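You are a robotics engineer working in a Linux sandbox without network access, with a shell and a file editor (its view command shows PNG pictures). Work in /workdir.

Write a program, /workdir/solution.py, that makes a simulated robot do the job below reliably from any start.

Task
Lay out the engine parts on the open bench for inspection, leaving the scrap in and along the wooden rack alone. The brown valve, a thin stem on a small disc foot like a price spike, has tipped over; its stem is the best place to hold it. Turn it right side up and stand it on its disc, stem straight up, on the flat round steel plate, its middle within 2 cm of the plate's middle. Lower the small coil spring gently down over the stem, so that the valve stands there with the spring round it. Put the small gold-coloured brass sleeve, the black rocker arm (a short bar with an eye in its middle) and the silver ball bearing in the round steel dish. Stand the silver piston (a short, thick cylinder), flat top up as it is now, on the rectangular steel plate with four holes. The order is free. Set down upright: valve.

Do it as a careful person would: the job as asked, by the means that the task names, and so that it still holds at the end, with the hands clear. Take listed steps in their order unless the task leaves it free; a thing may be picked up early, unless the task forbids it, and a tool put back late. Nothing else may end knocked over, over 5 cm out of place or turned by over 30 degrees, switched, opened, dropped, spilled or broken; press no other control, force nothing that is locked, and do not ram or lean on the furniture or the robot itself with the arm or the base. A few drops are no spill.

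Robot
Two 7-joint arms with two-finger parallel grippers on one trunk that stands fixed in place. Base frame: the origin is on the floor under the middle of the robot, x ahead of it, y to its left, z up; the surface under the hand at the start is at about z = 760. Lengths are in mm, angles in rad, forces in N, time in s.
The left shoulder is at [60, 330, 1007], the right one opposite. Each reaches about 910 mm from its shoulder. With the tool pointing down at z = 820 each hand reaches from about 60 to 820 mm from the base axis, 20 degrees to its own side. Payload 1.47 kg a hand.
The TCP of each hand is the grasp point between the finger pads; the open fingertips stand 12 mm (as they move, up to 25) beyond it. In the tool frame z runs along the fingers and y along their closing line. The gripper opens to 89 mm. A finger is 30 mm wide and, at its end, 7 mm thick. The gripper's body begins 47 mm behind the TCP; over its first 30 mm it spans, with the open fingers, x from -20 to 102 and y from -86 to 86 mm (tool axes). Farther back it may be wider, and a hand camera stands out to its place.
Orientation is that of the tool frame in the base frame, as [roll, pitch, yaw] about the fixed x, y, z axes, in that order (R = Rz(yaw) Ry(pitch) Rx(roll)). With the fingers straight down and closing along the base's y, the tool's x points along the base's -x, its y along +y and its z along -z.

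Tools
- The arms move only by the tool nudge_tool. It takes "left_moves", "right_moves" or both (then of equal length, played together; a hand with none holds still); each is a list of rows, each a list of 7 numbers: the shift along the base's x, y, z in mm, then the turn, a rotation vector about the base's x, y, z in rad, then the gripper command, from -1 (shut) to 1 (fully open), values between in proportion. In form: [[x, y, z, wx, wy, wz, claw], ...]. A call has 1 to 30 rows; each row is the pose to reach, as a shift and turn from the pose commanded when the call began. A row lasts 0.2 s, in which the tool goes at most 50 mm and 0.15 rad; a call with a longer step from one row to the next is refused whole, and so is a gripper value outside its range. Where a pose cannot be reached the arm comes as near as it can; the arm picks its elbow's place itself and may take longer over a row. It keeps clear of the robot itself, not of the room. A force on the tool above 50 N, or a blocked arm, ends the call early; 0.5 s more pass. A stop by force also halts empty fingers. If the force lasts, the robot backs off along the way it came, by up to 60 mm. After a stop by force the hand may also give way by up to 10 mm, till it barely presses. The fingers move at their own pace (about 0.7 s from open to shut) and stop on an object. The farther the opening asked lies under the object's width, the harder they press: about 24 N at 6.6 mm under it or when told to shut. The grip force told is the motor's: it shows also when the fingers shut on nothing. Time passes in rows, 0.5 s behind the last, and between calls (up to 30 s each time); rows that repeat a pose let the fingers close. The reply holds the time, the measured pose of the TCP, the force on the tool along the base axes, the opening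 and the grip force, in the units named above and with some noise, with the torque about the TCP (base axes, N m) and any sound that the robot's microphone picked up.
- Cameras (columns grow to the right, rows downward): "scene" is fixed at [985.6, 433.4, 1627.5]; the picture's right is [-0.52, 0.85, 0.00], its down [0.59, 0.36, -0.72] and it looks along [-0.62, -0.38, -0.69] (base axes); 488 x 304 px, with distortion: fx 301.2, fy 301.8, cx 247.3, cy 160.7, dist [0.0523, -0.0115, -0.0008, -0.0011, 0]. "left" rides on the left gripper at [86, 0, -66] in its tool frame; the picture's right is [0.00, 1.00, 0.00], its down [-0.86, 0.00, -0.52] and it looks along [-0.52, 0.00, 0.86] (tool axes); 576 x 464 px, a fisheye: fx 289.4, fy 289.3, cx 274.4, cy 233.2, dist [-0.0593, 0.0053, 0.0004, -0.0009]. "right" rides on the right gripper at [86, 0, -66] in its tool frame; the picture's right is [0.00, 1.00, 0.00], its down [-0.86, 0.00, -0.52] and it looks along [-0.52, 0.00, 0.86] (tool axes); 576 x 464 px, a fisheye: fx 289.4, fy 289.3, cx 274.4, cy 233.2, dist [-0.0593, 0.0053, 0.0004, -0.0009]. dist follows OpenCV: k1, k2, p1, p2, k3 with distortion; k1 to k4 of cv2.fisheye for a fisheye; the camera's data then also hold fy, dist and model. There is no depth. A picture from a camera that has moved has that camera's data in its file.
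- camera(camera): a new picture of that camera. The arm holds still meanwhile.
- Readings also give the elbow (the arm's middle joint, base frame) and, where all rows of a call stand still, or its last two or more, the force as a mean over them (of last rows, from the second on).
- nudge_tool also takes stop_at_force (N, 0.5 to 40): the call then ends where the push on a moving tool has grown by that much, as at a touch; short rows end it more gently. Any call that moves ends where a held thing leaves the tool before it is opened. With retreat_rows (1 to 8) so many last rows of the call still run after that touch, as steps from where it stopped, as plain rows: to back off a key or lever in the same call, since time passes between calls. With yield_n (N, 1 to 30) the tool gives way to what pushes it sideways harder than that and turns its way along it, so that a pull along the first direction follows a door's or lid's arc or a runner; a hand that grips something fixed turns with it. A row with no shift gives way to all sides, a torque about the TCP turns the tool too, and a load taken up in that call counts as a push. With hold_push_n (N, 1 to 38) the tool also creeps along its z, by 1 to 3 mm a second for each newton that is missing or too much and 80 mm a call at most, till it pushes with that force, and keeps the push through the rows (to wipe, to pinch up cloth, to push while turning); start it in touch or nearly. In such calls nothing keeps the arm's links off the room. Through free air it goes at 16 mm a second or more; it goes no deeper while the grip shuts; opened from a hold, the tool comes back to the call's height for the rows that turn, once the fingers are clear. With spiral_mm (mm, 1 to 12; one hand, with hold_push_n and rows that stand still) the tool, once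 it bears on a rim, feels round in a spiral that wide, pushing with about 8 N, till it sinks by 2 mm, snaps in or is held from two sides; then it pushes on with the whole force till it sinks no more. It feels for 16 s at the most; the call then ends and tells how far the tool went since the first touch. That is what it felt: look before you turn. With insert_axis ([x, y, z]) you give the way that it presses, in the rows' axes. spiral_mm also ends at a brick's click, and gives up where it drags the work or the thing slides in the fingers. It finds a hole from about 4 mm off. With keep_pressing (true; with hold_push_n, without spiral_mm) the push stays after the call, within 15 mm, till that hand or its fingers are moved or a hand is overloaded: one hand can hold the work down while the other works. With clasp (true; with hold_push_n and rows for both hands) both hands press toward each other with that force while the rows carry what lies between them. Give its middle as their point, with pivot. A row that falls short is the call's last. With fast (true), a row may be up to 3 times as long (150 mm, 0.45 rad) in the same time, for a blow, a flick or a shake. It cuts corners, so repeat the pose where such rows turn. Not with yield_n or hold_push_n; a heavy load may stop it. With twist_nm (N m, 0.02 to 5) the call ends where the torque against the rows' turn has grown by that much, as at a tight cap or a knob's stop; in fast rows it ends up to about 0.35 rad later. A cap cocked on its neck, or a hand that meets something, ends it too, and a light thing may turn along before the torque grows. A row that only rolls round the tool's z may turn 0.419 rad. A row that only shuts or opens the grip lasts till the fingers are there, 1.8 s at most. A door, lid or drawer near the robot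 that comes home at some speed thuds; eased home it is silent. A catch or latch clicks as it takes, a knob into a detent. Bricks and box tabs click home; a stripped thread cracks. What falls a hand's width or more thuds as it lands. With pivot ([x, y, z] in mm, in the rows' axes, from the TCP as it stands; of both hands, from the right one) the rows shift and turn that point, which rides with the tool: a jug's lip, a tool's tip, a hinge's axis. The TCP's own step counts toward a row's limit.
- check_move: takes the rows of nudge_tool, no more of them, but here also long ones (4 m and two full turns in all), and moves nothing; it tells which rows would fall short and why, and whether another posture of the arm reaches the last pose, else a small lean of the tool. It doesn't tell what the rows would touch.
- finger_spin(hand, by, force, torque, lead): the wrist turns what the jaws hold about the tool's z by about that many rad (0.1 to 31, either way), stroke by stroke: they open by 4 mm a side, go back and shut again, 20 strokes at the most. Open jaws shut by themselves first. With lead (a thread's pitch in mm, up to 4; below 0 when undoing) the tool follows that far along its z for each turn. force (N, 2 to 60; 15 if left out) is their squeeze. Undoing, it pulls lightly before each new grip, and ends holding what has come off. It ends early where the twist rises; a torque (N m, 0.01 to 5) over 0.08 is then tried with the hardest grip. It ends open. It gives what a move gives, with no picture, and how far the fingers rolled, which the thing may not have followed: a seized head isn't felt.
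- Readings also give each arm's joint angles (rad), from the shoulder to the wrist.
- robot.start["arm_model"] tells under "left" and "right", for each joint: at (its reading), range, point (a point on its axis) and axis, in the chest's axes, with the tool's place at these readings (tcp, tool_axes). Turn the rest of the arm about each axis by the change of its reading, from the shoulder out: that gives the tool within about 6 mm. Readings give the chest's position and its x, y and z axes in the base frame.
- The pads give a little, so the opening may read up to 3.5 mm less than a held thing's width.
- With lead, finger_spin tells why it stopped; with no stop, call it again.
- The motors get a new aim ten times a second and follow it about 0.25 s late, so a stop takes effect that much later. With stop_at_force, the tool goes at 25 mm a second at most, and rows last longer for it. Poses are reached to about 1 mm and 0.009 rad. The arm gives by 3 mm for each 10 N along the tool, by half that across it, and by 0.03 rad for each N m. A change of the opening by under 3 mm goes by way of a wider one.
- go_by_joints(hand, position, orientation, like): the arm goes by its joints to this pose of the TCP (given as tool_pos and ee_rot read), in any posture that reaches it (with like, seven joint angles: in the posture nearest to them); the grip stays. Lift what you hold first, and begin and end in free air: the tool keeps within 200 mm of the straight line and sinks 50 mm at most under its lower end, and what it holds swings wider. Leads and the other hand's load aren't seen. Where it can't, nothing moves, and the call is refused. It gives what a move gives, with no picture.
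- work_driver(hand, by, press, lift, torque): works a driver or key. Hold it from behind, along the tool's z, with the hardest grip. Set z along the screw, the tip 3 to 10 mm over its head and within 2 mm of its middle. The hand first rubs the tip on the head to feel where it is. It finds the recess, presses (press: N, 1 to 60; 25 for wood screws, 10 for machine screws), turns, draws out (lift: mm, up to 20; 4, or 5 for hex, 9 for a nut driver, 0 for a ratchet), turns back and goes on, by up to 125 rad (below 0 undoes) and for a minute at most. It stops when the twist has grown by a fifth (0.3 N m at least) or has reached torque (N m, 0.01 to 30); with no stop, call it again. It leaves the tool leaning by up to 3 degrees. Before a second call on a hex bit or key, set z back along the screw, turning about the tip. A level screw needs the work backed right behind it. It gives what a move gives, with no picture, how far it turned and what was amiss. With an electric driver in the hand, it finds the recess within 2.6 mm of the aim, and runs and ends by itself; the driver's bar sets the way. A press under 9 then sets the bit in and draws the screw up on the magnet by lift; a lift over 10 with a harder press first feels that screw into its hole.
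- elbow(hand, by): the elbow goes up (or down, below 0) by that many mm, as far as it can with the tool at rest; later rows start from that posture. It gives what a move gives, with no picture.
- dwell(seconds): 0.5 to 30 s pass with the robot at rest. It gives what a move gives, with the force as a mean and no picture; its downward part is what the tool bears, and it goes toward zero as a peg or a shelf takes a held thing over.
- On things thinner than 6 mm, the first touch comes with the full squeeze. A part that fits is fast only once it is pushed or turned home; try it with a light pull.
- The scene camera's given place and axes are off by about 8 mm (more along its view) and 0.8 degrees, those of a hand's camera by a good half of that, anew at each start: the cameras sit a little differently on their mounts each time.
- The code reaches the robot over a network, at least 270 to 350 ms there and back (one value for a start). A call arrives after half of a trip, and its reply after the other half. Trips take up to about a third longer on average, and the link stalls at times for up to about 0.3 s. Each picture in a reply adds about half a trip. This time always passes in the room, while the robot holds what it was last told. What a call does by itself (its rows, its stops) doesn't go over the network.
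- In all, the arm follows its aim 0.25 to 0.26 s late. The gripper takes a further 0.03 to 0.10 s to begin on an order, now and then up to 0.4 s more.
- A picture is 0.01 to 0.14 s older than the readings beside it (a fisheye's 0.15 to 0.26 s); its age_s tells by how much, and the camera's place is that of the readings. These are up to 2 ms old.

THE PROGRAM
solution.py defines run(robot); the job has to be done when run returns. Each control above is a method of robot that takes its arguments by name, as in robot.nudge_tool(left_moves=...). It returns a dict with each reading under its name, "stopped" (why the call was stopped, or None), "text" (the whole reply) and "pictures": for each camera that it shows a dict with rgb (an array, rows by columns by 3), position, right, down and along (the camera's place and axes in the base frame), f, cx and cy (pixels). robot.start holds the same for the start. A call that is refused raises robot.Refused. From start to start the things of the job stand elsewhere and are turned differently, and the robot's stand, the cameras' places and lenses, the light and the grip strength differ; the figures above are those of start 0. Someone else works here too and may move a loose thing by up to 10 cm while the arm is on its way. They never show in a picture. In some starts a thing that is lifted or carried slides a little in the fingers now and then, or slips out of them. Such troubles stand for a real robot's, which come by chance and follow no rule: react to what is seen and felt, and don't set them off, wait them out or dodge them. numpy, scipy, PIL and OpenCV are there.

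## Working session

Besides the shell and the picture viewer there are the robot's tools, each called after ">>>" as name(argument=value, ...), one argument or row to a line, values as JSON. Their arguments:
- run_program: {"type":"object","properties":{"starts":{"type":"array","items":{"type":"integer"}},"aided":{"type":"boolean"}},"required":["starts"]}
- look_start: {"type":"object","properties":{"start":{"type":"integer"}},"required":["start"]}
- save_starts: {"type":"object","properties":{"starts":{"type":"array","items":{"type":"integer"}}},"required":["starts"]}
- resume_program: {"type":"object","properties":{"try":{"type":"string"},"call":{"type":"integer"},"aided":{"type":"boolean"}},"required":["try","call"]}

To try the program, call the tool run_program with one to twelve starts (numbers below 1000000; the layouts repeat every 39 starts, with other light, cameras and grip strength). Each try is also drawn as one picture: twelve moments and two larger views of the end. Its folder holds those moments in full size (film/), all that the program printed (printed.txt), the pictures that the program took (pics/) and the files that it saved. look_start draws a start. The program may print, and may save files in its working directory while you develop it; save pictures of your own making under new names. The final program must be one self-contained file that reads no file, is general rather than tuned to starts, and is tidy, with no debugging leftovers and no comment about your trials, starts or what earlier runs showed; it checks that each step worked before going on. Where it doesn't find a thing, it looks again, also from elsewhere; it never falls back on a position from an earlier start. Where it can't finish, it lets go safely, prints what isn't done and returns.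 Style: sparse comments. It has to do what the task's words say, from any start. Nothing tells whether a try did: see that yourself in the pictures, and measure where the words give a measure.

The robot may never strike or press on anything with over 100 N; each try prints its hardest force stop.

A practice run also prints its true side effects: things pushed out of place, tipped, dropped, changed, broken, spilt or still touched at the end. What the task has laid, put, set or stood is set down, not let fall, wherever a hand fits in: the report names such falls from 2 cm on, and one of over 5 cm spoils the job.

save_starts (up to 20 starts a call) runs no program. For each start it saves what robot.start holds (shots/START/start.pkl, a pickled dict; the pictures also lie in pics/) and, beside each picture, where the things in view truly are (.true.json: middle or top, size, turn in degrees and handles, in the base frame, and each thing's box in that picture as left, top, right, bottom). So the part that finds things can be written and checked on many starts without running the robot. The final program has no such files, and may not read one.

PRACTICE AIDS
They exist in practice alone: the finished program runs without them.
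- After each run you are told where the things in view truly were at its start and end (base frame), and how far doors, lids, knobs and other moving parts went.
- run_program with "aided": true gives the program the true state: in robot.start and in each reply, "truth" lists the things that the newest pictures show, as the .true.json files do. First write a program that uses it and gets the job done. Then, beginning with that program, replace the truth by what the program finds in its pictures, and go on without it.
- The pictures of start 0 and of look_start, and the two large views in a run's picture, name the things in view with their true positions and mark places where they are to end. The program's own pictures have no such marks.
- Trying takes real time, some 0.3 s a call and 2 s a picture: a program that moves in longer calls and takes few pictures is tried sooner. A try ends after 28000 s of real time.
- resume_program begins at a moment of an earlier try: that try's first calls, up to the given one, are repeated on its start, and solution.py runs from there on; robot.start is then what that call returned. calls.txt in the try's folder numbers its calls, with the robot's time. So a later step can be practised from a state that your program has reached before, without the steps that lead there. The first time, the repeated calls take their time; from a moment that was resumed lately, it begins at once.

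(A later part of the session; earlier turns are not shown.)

View /workdir/runs/014_start69/film.png

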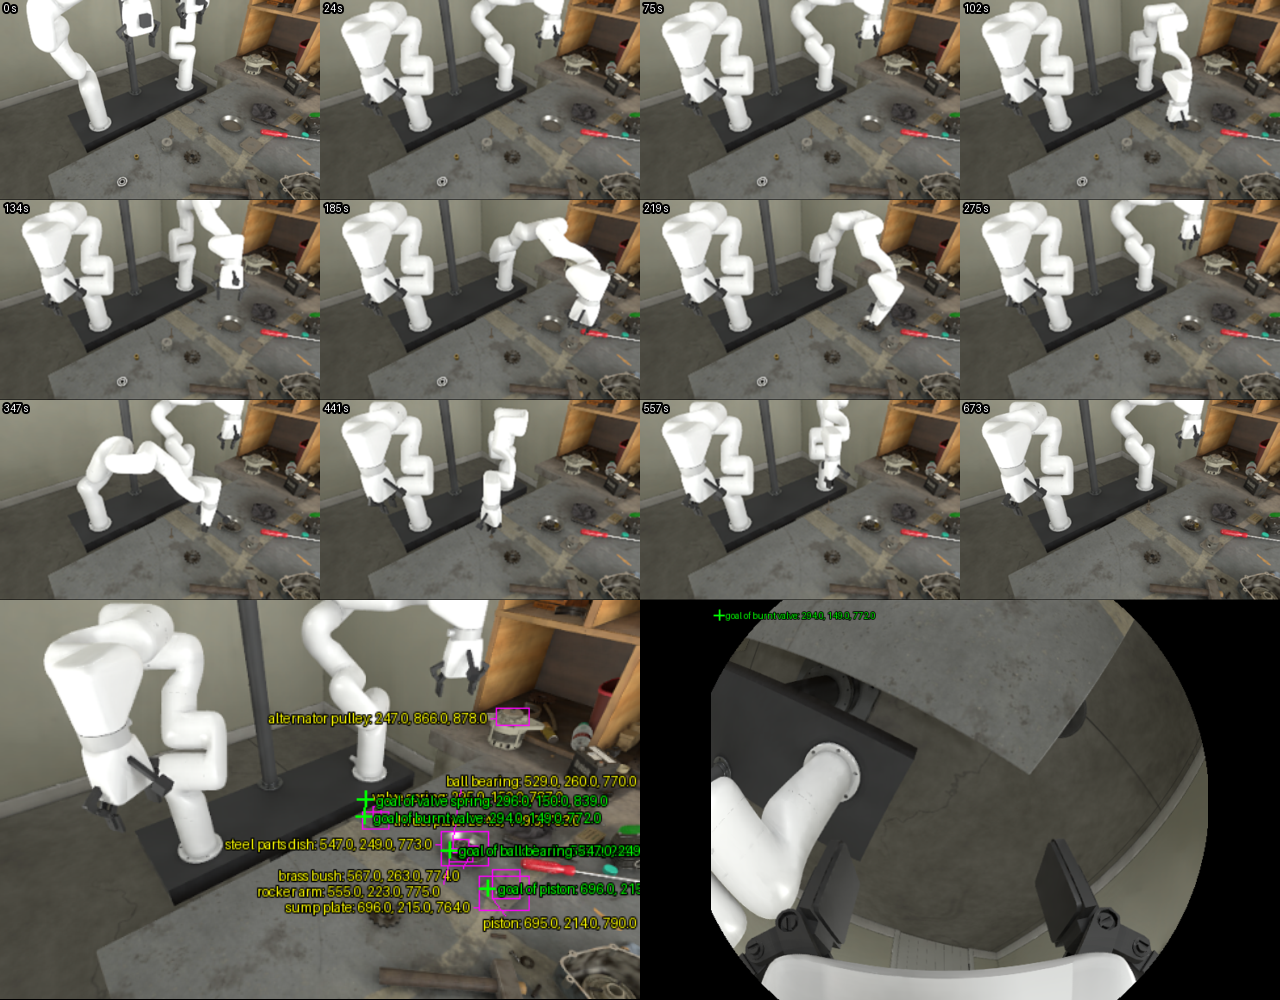

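```bash
cd /workdir; ls runs | tail -30; for s in 65 67 70 77; do echo == $s; ls -la runs/014_start$s; tail -8 runs/014_start$s/notes.txt; cat runs/014_start$s/printed.txt | tail -5; ls runs/014_start$s/pics | wc -l; done
```

```text
012_start21
012_start22
012_start24
012_start25
012_start4
012_start7
012_start8
012_start9
013_start111
013_start133
013_start26
013_start28
013_start30
013_start31
013_start32
013_start34
013_start37
013_start38
013_start66
013_start68
014_start107
014_start49
014_start65
014_start67
014_start69
014_start70
014_start71
014_start73
014_start76
014_start77
== 65
total 112
drwxr-xr-x  4 agent agent  4096 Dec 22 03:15 .
drwxr-xr-x 96 agent agent  4096 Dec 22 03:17 ..
drwxr-xr-x  2 agent agent 12288 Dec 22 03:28 .link
-rw-r--r--  1 agent agent  3271 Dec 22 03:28 notes.txt
drwxr-xr-x  2 agent agent  4096 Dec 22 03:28 pics
-rw-r--r--  1 agent agent     0 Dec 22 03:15 printed.txt
-rw-r--r--  1 agent agent 82597 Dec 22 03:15 solution.py
 330.3    sighted rocker L0.01 e[-1.2  4.2 -3. ] dt0 pic 40
 333.1    opening 60.3
 339.3    held e[-4.1 30.3  0.3] dt0 lean -0.35 [ -8.5   1.  -22.7]
 343.9    lower -0.0 xy [0.7 0.8] F [-0.3, 0.3, 0.1]
 348.0    sighted rocker L0.89 e[-1.1 -0.2 -3. ] dt0 pic 42
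 348.0 MOVE rocker left -> dish cost 1 [445. 286. 787.] 3.14 0.00 [521. 193. 791.] 3.14 0.00 (22, 14, 0) cpu 84
 356.8    sighted rocker L0.97 e[-1. -0. -3.] dt0 pic 43
 365.4    lower -0.4 xy [1.2 0.1] F [0.4, -0.2, 0.4]
94
== 67
total 116
drwxr-xr-x  4 agent agent  4096 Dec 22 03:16 .
drwxr-xr-x 96 agent agent  4096 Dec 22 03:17 ..
drwxr-xr-x  2 agent agent 12288 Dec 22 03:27 .link
-rw-r--r--  1 agent agent  3038 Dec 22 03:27 notes.txt
drwxr-xr-x  2 agent agent  4096 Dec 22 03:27 pics
-rw-r--r--  1 agent agent    46 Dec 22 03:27 printed.txt
-rw-r--r--  1 agent agent 82597 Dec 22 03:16 solution.py
 275.8    lower -0.3 xy [0.3 0.3] F [-0.2, -0.8, 0.2]
 280.0    sighted piston L0.82 e[0.8 0.3 0.5] dt0 pic 32
 280.0    sighted sump plate L0.62 e[0.8 0.5 0. ] dt0 pic 32
 280.0 MOVE rocker left -> None cost 99 [464. 291. 786.] 2.50 0.20 [408. 344. 786.] 2.62 0.20 (60, 8, 8) cpu 73
 291.6    sighted rocker L0.80 e[ 0.8  0.9 -3. ] dt0 pic 33
 300.2    lower 0.2 xy [-0.  -0.7] F [0.0, 0.1, -0.1]
 300.2    sighted FAIL rocker L-0.25 e[ 0.8  0.9 -3. ] dt0 pic 34
 300.2   TROUBLE in pick the rocker is not where it was
Looking again: the rocker is not where it was
74
== 70
total 116
drwxr-xr-x  4 agent agent  4096 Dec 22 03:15 .
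drwxr-xr-x 96 agent agent  4096 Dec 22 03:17 ..
drwxr-xr-x  2 agent agent 12288 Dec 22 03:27 .link
-rw-r--r--  1 agent agent  2905 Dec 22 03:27 notes.txt
drwxr-xr-x  2 agent agent  4096 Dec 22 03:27 pics
-rw-r--r--  1 agent agent    46 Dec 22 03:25 printed.txt
-rw-r--r--  1 agent agent 82597 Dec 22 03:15 solution.py
 236.3 MOVE piston left -> None cost 29 [577. 138. 804.] 3.61 -0.15 [563. 124. 788.] 3.67 1.15 (52, 14, 0) cpu 81
 244.1    sighted FAIL piston L0.25 e[-3.  -1.9  5. ] dt-15 pic 29
 244.1   TROUBLE in pick the piston is not where it was
 267.3 UPDATE 4 views: dish 1.22  | sump plate 1.16  | round plate 1.19  | sleeve 1.33 e[-0.1 -0.4 -0.2] dt0 | valve 1.35  | piston 0.85 e[1.1 0.2 0. ] dt0 cpu 88
 286.6 UPDATE 4 views: dish 1.35  | sump plate 1.16  | round plate 1.32  | sleeve 1.21 e[ 0.1 -0.  -0.2] dt0 | rocker 0.59 e[-0.   1.4 -3.1] dt90 | valve 1.35  | piston 0.73 e[0.6 0.3 0. ] dt0 | rocker 0.59 e[-0.   1.4 -3.1] dt90 cpu 107
 311.1 UPDATE 6 views: rocker 0.61 e[-0.9  0.9 -3.7] dt90 | rocker 0.61 e[-0.9  0.9 -3.7] dt90 cpu 116
 311.1 MESSED piston {'centre': [578.0, 139.0, 786.0], 'tilt': 90}
 311.1 MESS DONE
Looking again: the piston is not where it was
84
== 77
total 104
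drwxr-xr-x  4 agent agent  4096 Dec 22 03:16 .
drwxr-xr-x 96 agent agent  4096 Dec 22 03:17 ..
drwxr-xr-x  2 agent agent  4096 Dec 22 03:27 .link
-rw-r--r--  1 agent agent  1142 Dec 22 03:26 notes.txt
drwxr-xr-x  2 agent agent  4096 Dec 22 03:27 pics
-rw-r--r--  1 agent agent     0 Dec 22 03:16 printed.txt
-rw-r--r--  1 agent agent 82597 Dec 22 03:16 solution.py
 108.5    opening 5.9
 108.5 wall clearance 110.37047968136979
 117.7    held e[ -97.5 -327.7  -43. ] dt0 lean 0.00 [  0.1  -0.6 -25. ]
 122.8    lower -0.5 xy [-0.7 -0.5] F [0.4, 0.9, 1.0]
 132.6 mess trouble the left arm was held up
 153.4 UPDATE 4 views: dish 1.22  | sump plate 1.31  | round plate 1.29  | sleeve 1.12  | rocker 1.24  | spring 1.17  | valve 0.00  | piston 1.15  | valve 0.00  cpu 69
 195.2 UPDATE 12 views: dish 1.23  | sump plate 1.25  | round plate 1.33  | bearing 1.24  | sleeve 1.26  | rocker 1.21  | spring 1.06  | valve 0.00  | piston 1.27  | valve 0.15 e[-2.5  2.5 -0.4] dt0 cpu 90
 224.7 UPDATE 14 views: valve 0.00  | valve 0.09 e[-3.4  7.  -6. ] dt-4 cpu 109
90
```

```bash
cd /workdir; wc -l src/*.py; cat src/a_camera.py src/b_calibrate.py src/c_parts.py
```

```text
  146 src/a_camera.py
   54 src/b_calibrate.py
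  185 src/c_parts.py
  189 src/d_find.py
  180 src/e_arm.py
  192 src/f_bench.py
  230 src/g_plan.py
  243 src/h_job.py
 1419 total
"""Lay out the engine parts: find them with the hand cameras, then move and check them one by one."""
from contextlib import suppress
from typing import NamedTuple

import cv2
import numpy as np
from scipy.ndimage import maximum_filter1d
from scipy.optimize import least_squares
from scipy.spatial import cKDTree
from scipy.spatial.transform import Rotation

BENCH = 760.0
AREA = (220.0, 900.0, -540.0, 600.0)
UP = np.array([0.0, 0.0, 1.0])
YAWS = np.arange(24) * np.pi / 12


def unit(v):
    return v / (np.linalg.norm(v, axis=-1, keepdims=True) + 1e-9)


def apart(first, second):
    return float(np.hypot(*(first[:2] - second[:2])))


def wrap(angle, period=2 * np.pi):
    return (angle + period / 2) % period - period / 2


def rotation(pose):
    """Poses are [x, y, z, yaw, tilt, roll]."""
    return Rotation.from_euler("ZYX", np.asarray(pose)[..., 3:]).as_matrix()


def tool_rotation(pose):
    """Yaw 0 has the camera toward the robot; a positive tilt raises the camera."""
    return rotation(pose) * [-1.0, 1.0, -1.0]


def tip_depth(opening):
    return float(np.interp(opening, [0, 18, 31, 45, 58, 71, 89], [24.6, 25.3, 25.0, 23.7, 21.7, 18.7, 12.2]))


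def finger_boxes(opening):
    """Fingers and their links as (low, high) corners in the tool frame."""
    w, tip = opening / 2, tip_depth(opening)
    right = [((-15, w, tip - 22), (15, w + 7.5, tip)),
             ((-15, w, tip - 50), (15, w + 12, tip - 18)),
             ((-15, w + 5, -47), (15, w + 34, tip - 46))]
    left = [((a[0], -b[1], a[2]), (b[0], -a[1], b[2])) for a, b in right]
    return np.array(right + left, float)


def grid(area, step):
    x, y = np.arange(area[0], area[1], step), np.arange(area[2], area[3], step)
    return np.stack(np.meshgrid(x, y, indexing="ij"), -1).astype(np.float32)


def blur(image, sigma):
    return cv2.GaussianBlur(image, (0, 0), sigma)


def edge_field(log, valid):
    """Doubled-angle edge directions, saturating at a few times the grain of the bench."""
    grey = blur(log.mean(2), 0.6)
    colour = blur(np.dstack([log[..., 0] - log[..., 1], 0.5 * (log[..., 1] - log[..., 2])]), 1.0)
    layers = np.dstack([grey, 2.5 * colour])
    gx, gy = cv2.Scharr(layers, -1, 1, 0) / 32, cv2.Scharr(layers, -1, 0, 1) / 32
    energy = (gx * gx + gy * gy).sum(2) + 1e-12
    size = np.sqrt(energy)
    floor = 3 * np.median(size[valid])
    return np.dstack([(gx * gx - gy * gy).sum(2), 2 * (gx * gy).sum(2)]) * (size / (size + floor) / energy)[..., None]


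class View:
    """A hand camera's picture, with the hand's state when it was taken."""

    def __init__(self, hand, picture, tool, axes, opening, load=None):
        self.hand, self.tool, self.axes, self.opening, self.load = hand, tool, axes, opening, load
        self.given_place = np.array(picture["position"], float)
        given = np.array([picture["right"], picture["down"], picture["along"]], float).T
        self.given_axes = Rotation.from_matrix(given).as_matrix()
        self.f = np.array([picture["f"], picture.get("fy", picture["f"])], float)
        self.c = np.array([picture["cx"], picture["cy"]], float)
        self.k = np.array(picture["dist"], float)[:4]
        self.log = np.log(np.asarray(picture["rgb"], np.float32) + 12)
        self.place, self.R = self.given_place, self.given_axes
        rows, cols = np.mgrid[:self.log.shape[0], :self.log.shape[1]]
        self.lit = (np.hypot(cols - self.c[0], rows - self.c[1]) < 0.95 * self.f[0]) & (rows < 385)
        self.valid = self.lit & (rows < 245)

    def corrected(self, mount):
        return self.given_place + self.given_axes @ mount[:3], self.given_axes @ Rotation.from_rotvec(mount[3:]).as_matrix()

    def project(self, points):
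        q = (points - self.place.astype(points.dtype)) @ self.R.astype(points.dtype)
        r = np.hypot(q[..., 0], q[..., 1]) + 1e-6
        angle = np.arctan2(r, q[..., 2])
        a, k = angle * angle, self.k.tolist()
        scale = angle * (1 + a * (k[0] + a * (k[1] + a * (k[2] + a * k[3])))) / r
        return (q[..., :2] * scale[..., None] * self.f + self.c).astype(np.float32)

    def rays(self, pixels):
        x = (pixels - self.c) / self.f
        bent = np.linalg.norm(x, axis=-1) + 1e-9
        angle, k = bent, self.k
        for _ in range(6):
            a = angle * angle
            angle = bent / (1 + a * (k[0] + a * (k[1] + a * (k[2] + a * k[3]))))
        return np.concatenate([x * (np.sin(angle) / bent)[..., None], np.cos(angle)[..., None]], -1)

    def from_above(self, image, cells, z):
        points = np.dstack([cells, np.full(cells.shape[:2], z, np.float32)])
        return cv2.remap(image, self.project(points), None, cv2.INTER_LINEAR)

    def depth_to(self, boxes):
        """Per pixel, the distance to the nearest of these boxes of the tool frame."""
        height, width = self.lit.shape
        rays = self.rays(grid((0.5, width, 0.5, height), 2).transpose(1, 0, 2)) @ (self.R.T @ self.axes)
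        eye = (self.place - self.tool) @ self.axes
        depth = np.full(rays.shape[:2], 1e4)
        for low, high in boxes:
            a, b = (low - eye) / (rays + 1e-9), (high - eye) / (rays + 1e-9)
            enter, leave = np.minimum(a, b).max(-1), np.maximum(a, b).min(-1)
            depth = np.where((enter < leave) & (enter > 0), np.minimum(depth, enter), depth)
        depth = cv2.resize(depth.astype(np.float32), (width, height), interpolation=cv2.INTER_NEAREST)
        return cv2.erode(depth, np.ones((7, 7))) * self.lit

    def prepare(self, mount):
        """Apply the mount and work out the edge and colour layers."""
        self.place, self.R = self.corrected(mount)
        self.fingers = self.depth_to(finger_boxes(self.opening))
        self.blocked = self.fingers if self.load is None else np.minimum(self.fingers, self.depth_to([self.load]))
        self.valid = self.blocked > 9e3
        red, green, blue = blur(self.log, 0.8).transpose(2, 0, 1)
        tones = np.dstack([-(red + green + blue) / 3, red - green, green - blue])
        inside = cv2.resize(self.valid.astype(np.float32), None, fx=0.125, fy=0.125, interpolation=cv2.INTER_AREA)
        usual, span = np.median(tones[self.valid][::50], 0), np.float32([0.9, 0.1, 0.3])
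        small = cv2.resize(tones.clip(usual - span, usual + span) * self.valid[..., None], None, fx=0.125, fy=0.125, interpolation=cv2.INTER_AREA)
        around = cv2.resize(blur(small, 7) / (blur(inside, 7)[..., None] + 1e-6), self.valid.shape[::-1])
        self.tones = np.tanh((tones - around) / np.float32([0.6, 0.15, 0.6]))
        sharp = edge_field(self.log, self.valid)
        self.edges = [blur(sharp, 0.6), blur(sharp, 2.0)]
        self.busy = np.linalg.norm(self.edges[0], axis=-1)
        tinted = np.linalg.norm(self.tones * np.float32([4.8, 3.2, 6]), axis=-1) - 2.2
        self.marked = np.maximum((blur(self.busy, 2) - 0.42) / 0.15, tinted).clip(-1, 1)
def bench_matches(views, reach):
    """Pixel pairs at which two views show the same patch of the bench."""
    step, half = 1.5, 16
    cells = grid(AREA, step)
    maps = []
    for view in views:
        grey, valid = view.from_above(np.dstack([view.log.mean(2), view.valid.astype(np.float32)]), cells, BENCH).transpose(2, 0, 1)
        steep = np.linalg.norm(cells - view.place[:2], axis=-1) < 1.3 * (view.place[2] - BENCH)
        usable = cv2.erode(((valid > 0.99) & steep).astype(np.uint8), np.ones((37, 37)))
        maps.append((np.tanh((blur(grey, 0.8) - blur(grey, 5)) / 0.04), usable))
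    pairs, wide = [], half + reach
    for i in range(wide, cells.shape[0] - wide, 22):
        for j in range(wide, cells.shape[1] - wide, 22):
            point = np.r_[cells[i, j], BENCH]
            seen = sorted((n for n in range(len(views)) if maps[n][1][i, j]), key=lambda n: np.linalg.norm(views[n].place - point))
            for n in seen[1:]:
                patch = maps[seen[0]][0][i - half:i + half + 1, j - half:j + half + 1]
                fit = cv2.matchTemplate(maps[n][0][i - wide:i + wide + 1, j - wide:j + wide + 1], patch, cv2.TM_CCOEFF_NORMED)
                u, v = np.unravel_index(fit.argmax(), fit.shape)
                if fit[u, v] < 0.5 or min(u, v) == 0 or max(u, v) == 2 * reach:
                    continue
                before, after = np.array([fit[u - 1, v], fit[u, v - 1]]), np.array([fit[u + 1, v], fit[u, v + 1]])
                bend = before + after - 2 * fit[u, v]
                if bend.max() < -0.04:
                    shift = (np.array([u, v]) - reach + (before - after) / (2 * bend)) * step
                    pairs.append((seen[0], n, views[seen[0]].rays(views[seen[0]].project(point)),
                                  views[n].rays(views[n].project(point + np.r_[shift, 0]))))
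    return [np.array(column) for column in zip(*pairs)]


def calibrate(views):
    """How each camera sits on its mount: a shift and a turn that make the bench agree between views."""
    spread = np.tile([6, 6, 9, 0.015, 0.015, 0.015], 2)
    x = np.zeros(12)

    def mounts(x):
        return {"left": x[:6], "right": x[6:]}

    def misfit(x, first, second, first_rays, second_rays):
        places, axes = map(np.array, zip(*(view.corrected(mounts(x)[view.hand]) for view in views)))

        def hit(index, rays):
            way = np.einsum("nij,nj->ni", axes[index], rays)
            return places[index, :2] + way[:, :2] * ((BENCH - places[index, 2]) / way[:, 2])[:, None]

        return np.r_[(hit(first, first_rays) - hit(second, second_rays)).ravel(), 0.3 * x / spread]

    for reach in (14, 3):
        matches = bench_matches(views, reach)
        for scale in (3, 0.5) if matches else ():
            x = least_squares(misfit, x, args=matches, loss="cauchy", f_scale=scale, x_scale=spread).x
        for view in views:
            view.place, view.R = view.corrected(mounts(x)[view.hand])
    return mounts(x)
def circle(count):
    angle = (np.arange(count) + 0.5) * 2 * np.pi / count
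    return np.c_[np.cos(angle), np.sin(angle), np.zeros(count)]


def edge_rows(points, tangents, first, second, convex, weight):
    """Edge samples: point, tangent, the normals of both faces, whether they meet convexly, weight."""
    columns = [np.broadcast_to(part, points.shape) for part in (points, tangents, first, second)]
    return np.c_[np.hstack(columns), np.full(len(points), float(convex)), np.full(len(points), weight)]


def lathe(profile, count, centre=(0, 0, 0)):
    """Rings of a turned part; the profile's (radius, height, weight) run out along the foot, up, and back in."""
    profile, out, rows = np.array(profile, float), circle(count), []
    steps = unit(np.diff(profile[:, :2], axis=0))
    for (radius, height, weight), a, b in zip(profile[1:-1], steps, steps[1:]):
        if weight:
            rows.append(edge_rows(radius * out + height * UP + centre, np.cross(UP, out), a[1] * out - a[0] * UP,
                                  b[1] * out - b[0] * UP, a[0] * b[1] - a[1] * b[0] >= 0, weight / count))
    return np.vstack(rows)


def straight(start, end, first, second, weight, count):
    points = np.linspace(start, end, count)
    return edge_rows(points, unit(points[-1] - points[0]), first, second, True, weight / count)


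def surface(radius, heights, count):
    return np.vstack([np.c_[radius * circle(count) + height * UP, circle(count)] for height in heights])


def flat_ring(radius, height, count):
    return np.c_[radius * circle(count) + height * UP, np.tile(UP, (count, 1))]


def slant(pose):
    """The angle between a part's own axis and the vertical."""
    return float(np.arccos(np.clip(np.cos(pose[4]) * np.cos(pose[5]), -1, 1)))


def lies(pose):
    return 0.7 < slant(pose) < 2.4


class Rest(NamedTuple):
    """A way for a part to lie, and its look then: edge fit, edge density, darkness, redness, yellowness.

    With no yaws to try, it is too rare to be looked for all over the bench."""
    look: tuple
    tilt: float = 0.0
    height: float = 0.0
    yaws: int = 1
    period: float = np.pi
    roll: float = 0.0

    def pose(self, place, yaw):
        return np.r_[place[:2], BENCH + self.height, yaw, self.tilt, self.roll]


class Part:
    """A part's edges, colour and bulk, given above its foot and kept about its middle."""

    def __init__(self, height, radius, edges, rests, outline=None, skin=None, tone=(0, 0, 0), bulk=None, slack=1.0, leans=()):
        middle = height / 2 * UP
        self.height, self.radius, self.slack = height, radius, slack
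        self.rests = [rest._replace(height=rest.height or height / 2) for rest in rests]
        self.edges = np.vstack(edges).astype(np.float32)
        self.edges[:, :3] -= middle
        side, low, high, weight = outline or (radius, 0, height, 0)
        self.side, self.side_weight = side, weight / 16
        self.side_heights = np.linspace(low, high, 8) - height / 2
        self.skin = np.vstack(skin or [flat_ring(radius, height, 1)]).astype(np.float32)
        self.skin[:, :3] -= middle
        self.tone = np.float32(tone)
        self.pieces = [piece - middle for piece in bulk or [cylinder(radius, 0, height)]]
        self.bulk = np.vstack(self.pieces)
        self.leans = [Rest((), tilt, -self.foot(np.array([0, 0, 0, 0, tilt, 0]))) for tilt in leans]

    def rest(self, pose):
        return min(self.rests, key=lambda rest: abs(rest.tilt + rest.roll - slant(pose)))

    def body(self, pose):
        return self.bulk @ rotation(pose).T + pose[:3]

    def foot(self, pose):
        return self.body(pose)[:, 2].min()


def cylinder(radius, low, high):
    cells = grid((-radius, radius, -radius, radius), 5).reshape(-1, 2)
    lid = np.c_[cells, np.zeros(len(cells))][np.linalg.norm(cells, axis=1) < radius - 2]
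    wall = radius * circle(max(4, int(radius * 2.2)))
    return np.vstack([lid + low * UP, lid + high * UP] + [wall + z * UP for z in np.linspace(low, high, int((high - low) / 4) + 2)])


def block(half_length, half_width, low, high):
    x, y = (np.linspace(-half, half, int(half / 2.5) + 2) for half in (half_length, half_width))
    return np.array([(a, b, z) for a in x for b in y for z in (low, high)])


def sump_plate():
    x, y = np.eye(3)[:2]
    edges = [lathe([(9, 8, 0), (3, 8, 0.3), (3, 0, 0)], 6, (40 * s, 30 * t, 0)) for s in (-1, 1) for t in (-1, 1)]
    for s in (-1, 1):
        edges += [straight((-41, 40 * s, 7.5), (41, 40 * s, 7.5), UP, s * y, 1, 20),
                  straight((50 * s, -31, 7.5), (50 * s, 31, 7.5), UP, s * x, 1, 16)]
    return Part(8, 64, edges, [Rest((0.56, 0.23, -0.1, 0.03, 0.01), yaws=24)], bulk=[block(50, 40, 0, 8)], slack=2)


def rocker():
    x, y = np.eye(3)[:2]
    edges = [lathe([(4.7, 8, 0), (4.7, 0, 0.3), (10.7, 0, 0.45), (10.7, 16, 0.7), (4.7, 16, 0.5), (4.7, 8, 0)], 20)]
    for s in (-1, 1):
        edges += [straight((29.7 * s, -3, z), (29.7 * s, 3, z), n * UP, s * x, 0.15, 3) for z, n in ((12, 1), (4, -1))]
        for t in (-1, 1):
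            edges += [straight((13 * s, 5 * t, z), (28 * s, 5 * t, z), n * UP, t * y, 0.3, 5) for z, n in ((12, 1), (4, -1))]
            edges.append(straight((29.7 * s, 5 * t, 6), (29.7 * s, 5 * t, 10), t * y, s * x, 0.08, 2))
    faces = [np.r_[(a, 0, 8) + 4.5 * way, way] for a in (-27, -17, -13, 13, 17, 27) for way in (UP, -UP, y, -y)]
    skin = [np.array(faces), flat_ring(7.5, 16, 8), surface(10.5, (8,), 8)]
    bulk = [cylinder(10.7, 0, 16), block(30, 5, 4, 12)] + [block(2, 2, 20, 22) + 25 * s * x for s in (-1, 1)]
    rests = [Rest((0.41, 0.53, 0.59, 0.32, 0.05), yaws=16), Rest((0.34, 0.46, 0.5, 0.28, 0.04), 0, 10.7, 0, roll=np.pi / 2)]
    return Part(16, 31, edges, rests, (10.7, 2, 14, 0.2), skin, (0.4, 0.2, 0), bulk, leans=(0.45, 0.9))


def dish():
    edges = [lathe([(0, 0, 0), (50, 0, 0), (61.5, 25.5, 1), (60, 25.5, 0), (48.6, 2, 1), (0, 2, 0)], 64)]
    wall = [(48.5 + (z - 4) * 0.55) * circle(110) + z * UP for z in (7, 11, 16, 21, 26)]
    return Part(26, 62, edges, [Rest((0.53, 0.3, 0, 0.07, 0.02))], bulk=[cylinder(48, 0, 4)] + wall, slack=2.5)


def round_plate():
    edges = [lathe([(0, 0, 0), (39.4, 0, 0.3), (39.2, 5.6, 1), (0, 5.6, 0)], 64)]
    return Part(6, 39.5, edges, [Rest((0.48, 0.25, -0.07, 0.11, 0))], slack=1.7)


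def piston():
    grooves = [(26, z, 0.25) for z in (31, 33, 35, 37, 39, 41)]
    edges = [lathe([(0, 38, 0), (22, 38, 0), (22, 0, 0.8), (26, 0, 0.8)] + grooves + [(25.8, 45, 1.3), (0, 45, 0)], 32)]
    rests = [Rest((0.29, 0.33, -0.03, 0.06, 0.02)), Rest((0.27, 0.39, -0.05, 0, 0.01), np.pi / 2, 26, 24, 2 * np.pi),
             Rest((0.35, 0.44, 0.15, 0.03, 0.04), np.pi)]
    return Part(45, 26, edges, rests, (26, 3, 42, 0.8), leans=(0.3,))


def bearing():
    face = [(20.7, 12, 1), (16.8, 12, 1), (11.3, 12, 1), (8.3, 12, 1)]
    edges = [lathe([(8.3, 6, 0)] + [(radius, 0, 0.7) for radius, _, _ in face[::-1]] + face + [(8.3, 6, 0)], 28)]
    rests = [Rest((0.62, 0.64, 0.19, 0.06, 0.02)), Rest((0.44, 0.52, 0.03, 0.03, 0.01), np.pi / 2, 21, 0)]
    return Part(12, 21, edges, rests, (21, 2, 10, 0.15), leans=(0.5, 1.05))


def sleeve():
    edges = [lathe([(7, 9, 0), (7, 0, 0.7), (10.8, 0, 1), (10.8, 20, 1), (7, 20, 0.7), (7, 11, 0)], 24)]
    rests = [Rest((0.55, 0.69, 0.43, 0.65, 0.52)), Rest((0.44, 0.62, 0.22, 0.6, 0.5), np.pi / 2, 10.8, 8)]
    skin = [flat_ring(9, 20, 8), surface(9.5, (5, 10, 15), 8)]
    return Part(20, 10.8, edges, rests, (10.8, 2, 18, 0.7), skin, (0, 0, 0.6), leans=(0.8,))


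def spring():
    coils = [(11.3, z, 0.2) for z in np.arange(3, 34, 3.7)]
    edges = [lathe([(8.4, 9, 0), (8.4, 0, 0.5), (11.3, 0, 0.7)] + coils + [(11.3, 36, 0.7), (8.4, 36, 0.5), (8.4, 27, 0)], 20)]
    rests = [Rest((0.31, 0.52, 0.3, 0.36, 0.11)), Rest((0.31, 0.48, 0.32, 0.33, 0.1), np.pi / 2, 11.5, 12)]
    skin = [flat_ring(10, 36, 8), surface(10, (6, 14, 22, 30), 6)]
    return Part(36, 11.5, edges, rests, (11.5, 3, 33, 0.5), skin, (0, 0.2, -0.1), leans=(0.4, 1.15))


def valve():
    edges = [lathe([(0, 0, 0), (12.2, 0, 0.5), (12.2, 2, 0.6), (3, 6, 0), (2.5, 70, 0.15), (0, 70, 0)], 24)]
    rests = [Rest((0.47, 0.55, 0.36, 0.38, 0.1)), Rest((0.5, 0.55, 0.25, 0.38, 0.1), np.pi / 2 + 0.14, 7.3, 36, 2 * np.pi)]
    skin = [flat_ring(8, 3, 6), surface(0.3, np.linspace(12, 66, 7), 4)] + [flat_ring(0, z, 1) for z in range(15, 70, 10)]
    bulk = [cylinder(12.2, 0, 4), cylinder(2.5, 4, 70)]
    return Part(70, 12.2, edges, rests, (2.5, 12, 67, 2), skin, (0.15, 0.3, 0), bulk, leans=(1.0, 1.35, 2.05))


def stem():
    """What shows of the valve above the spring."""
    edges = [lathe([(2.5, 0, 0), (2.5, 70, 0.3), (0, 70, 0)], 24)]
    return Part(70, 2.5, edges, [Rest((0.38, 0.55, 0.27, 0.33, 0.07))], (2.5, 47, 68, 2),
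                [surface(0.3, np.linspace(48, 68, 5), 4)], (0.15, 0.3, 0), [cylinder(2.5, 45, 70)])


PARTS = {"dish": dish(), "sump plate": sump_plate(), "round plate": round_plate(), "bearing": bearing(),
         "sleeve": sleeve(), "rocker": rocker(), "spring": spring(), "valve": valve(), "piston": piston()}
STEM = stem()
HOLLOW = Part(45, 26, [lathe([(22, 9, 0), (22, 0, 1), (26, 0, 0)], 32)], [])
GROOVES = Part(45, 26, [lathe([(26, z, 1) for z in range(29, 44, 2)], 32)], [])
```

```bash
cd /workdir; cat /sys/fs/cgroup/memory.events /sys/fs/cgroup/memory.max /sys/fs/cgroup/memory.peak 2>/dev/null; free -m; df -h /workdir /tmp | cat; for s in 65 67 70 77 107 69 71 73 76 49; do echo $s $(stat -c %y runs/014_start$s/notes.txt) ; done; du -sh runs
```

```text
               total        used        free      shared  buff/cache   available
Mem:            3987         299        3766          13          90        3688
Swap:              0           0           0
Filesystem      Size  Used Avail Use% Mounted on
/dev/vda        252G  4.9G   77G   6% /
/dev/vda        252G  4.9G   77G   6% /
65 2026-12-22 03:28:10.173250855 +0000
67 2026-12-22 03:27:33.541249592 +0000
70 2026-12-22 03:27:22.945249227 +0000
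77 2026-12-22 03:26:03.521246490 +0000
107 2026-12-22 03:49:15.513325271 +0000
69 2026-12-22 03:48:57.909293857 +0000
71 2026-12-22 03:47:02.339723216 +0000
73 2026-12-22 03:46:41.771584189 +0000
76 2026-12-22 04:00:04.202722372 +0000
49 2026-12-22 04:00:40.153777123 +0000
3.4G	runs
```

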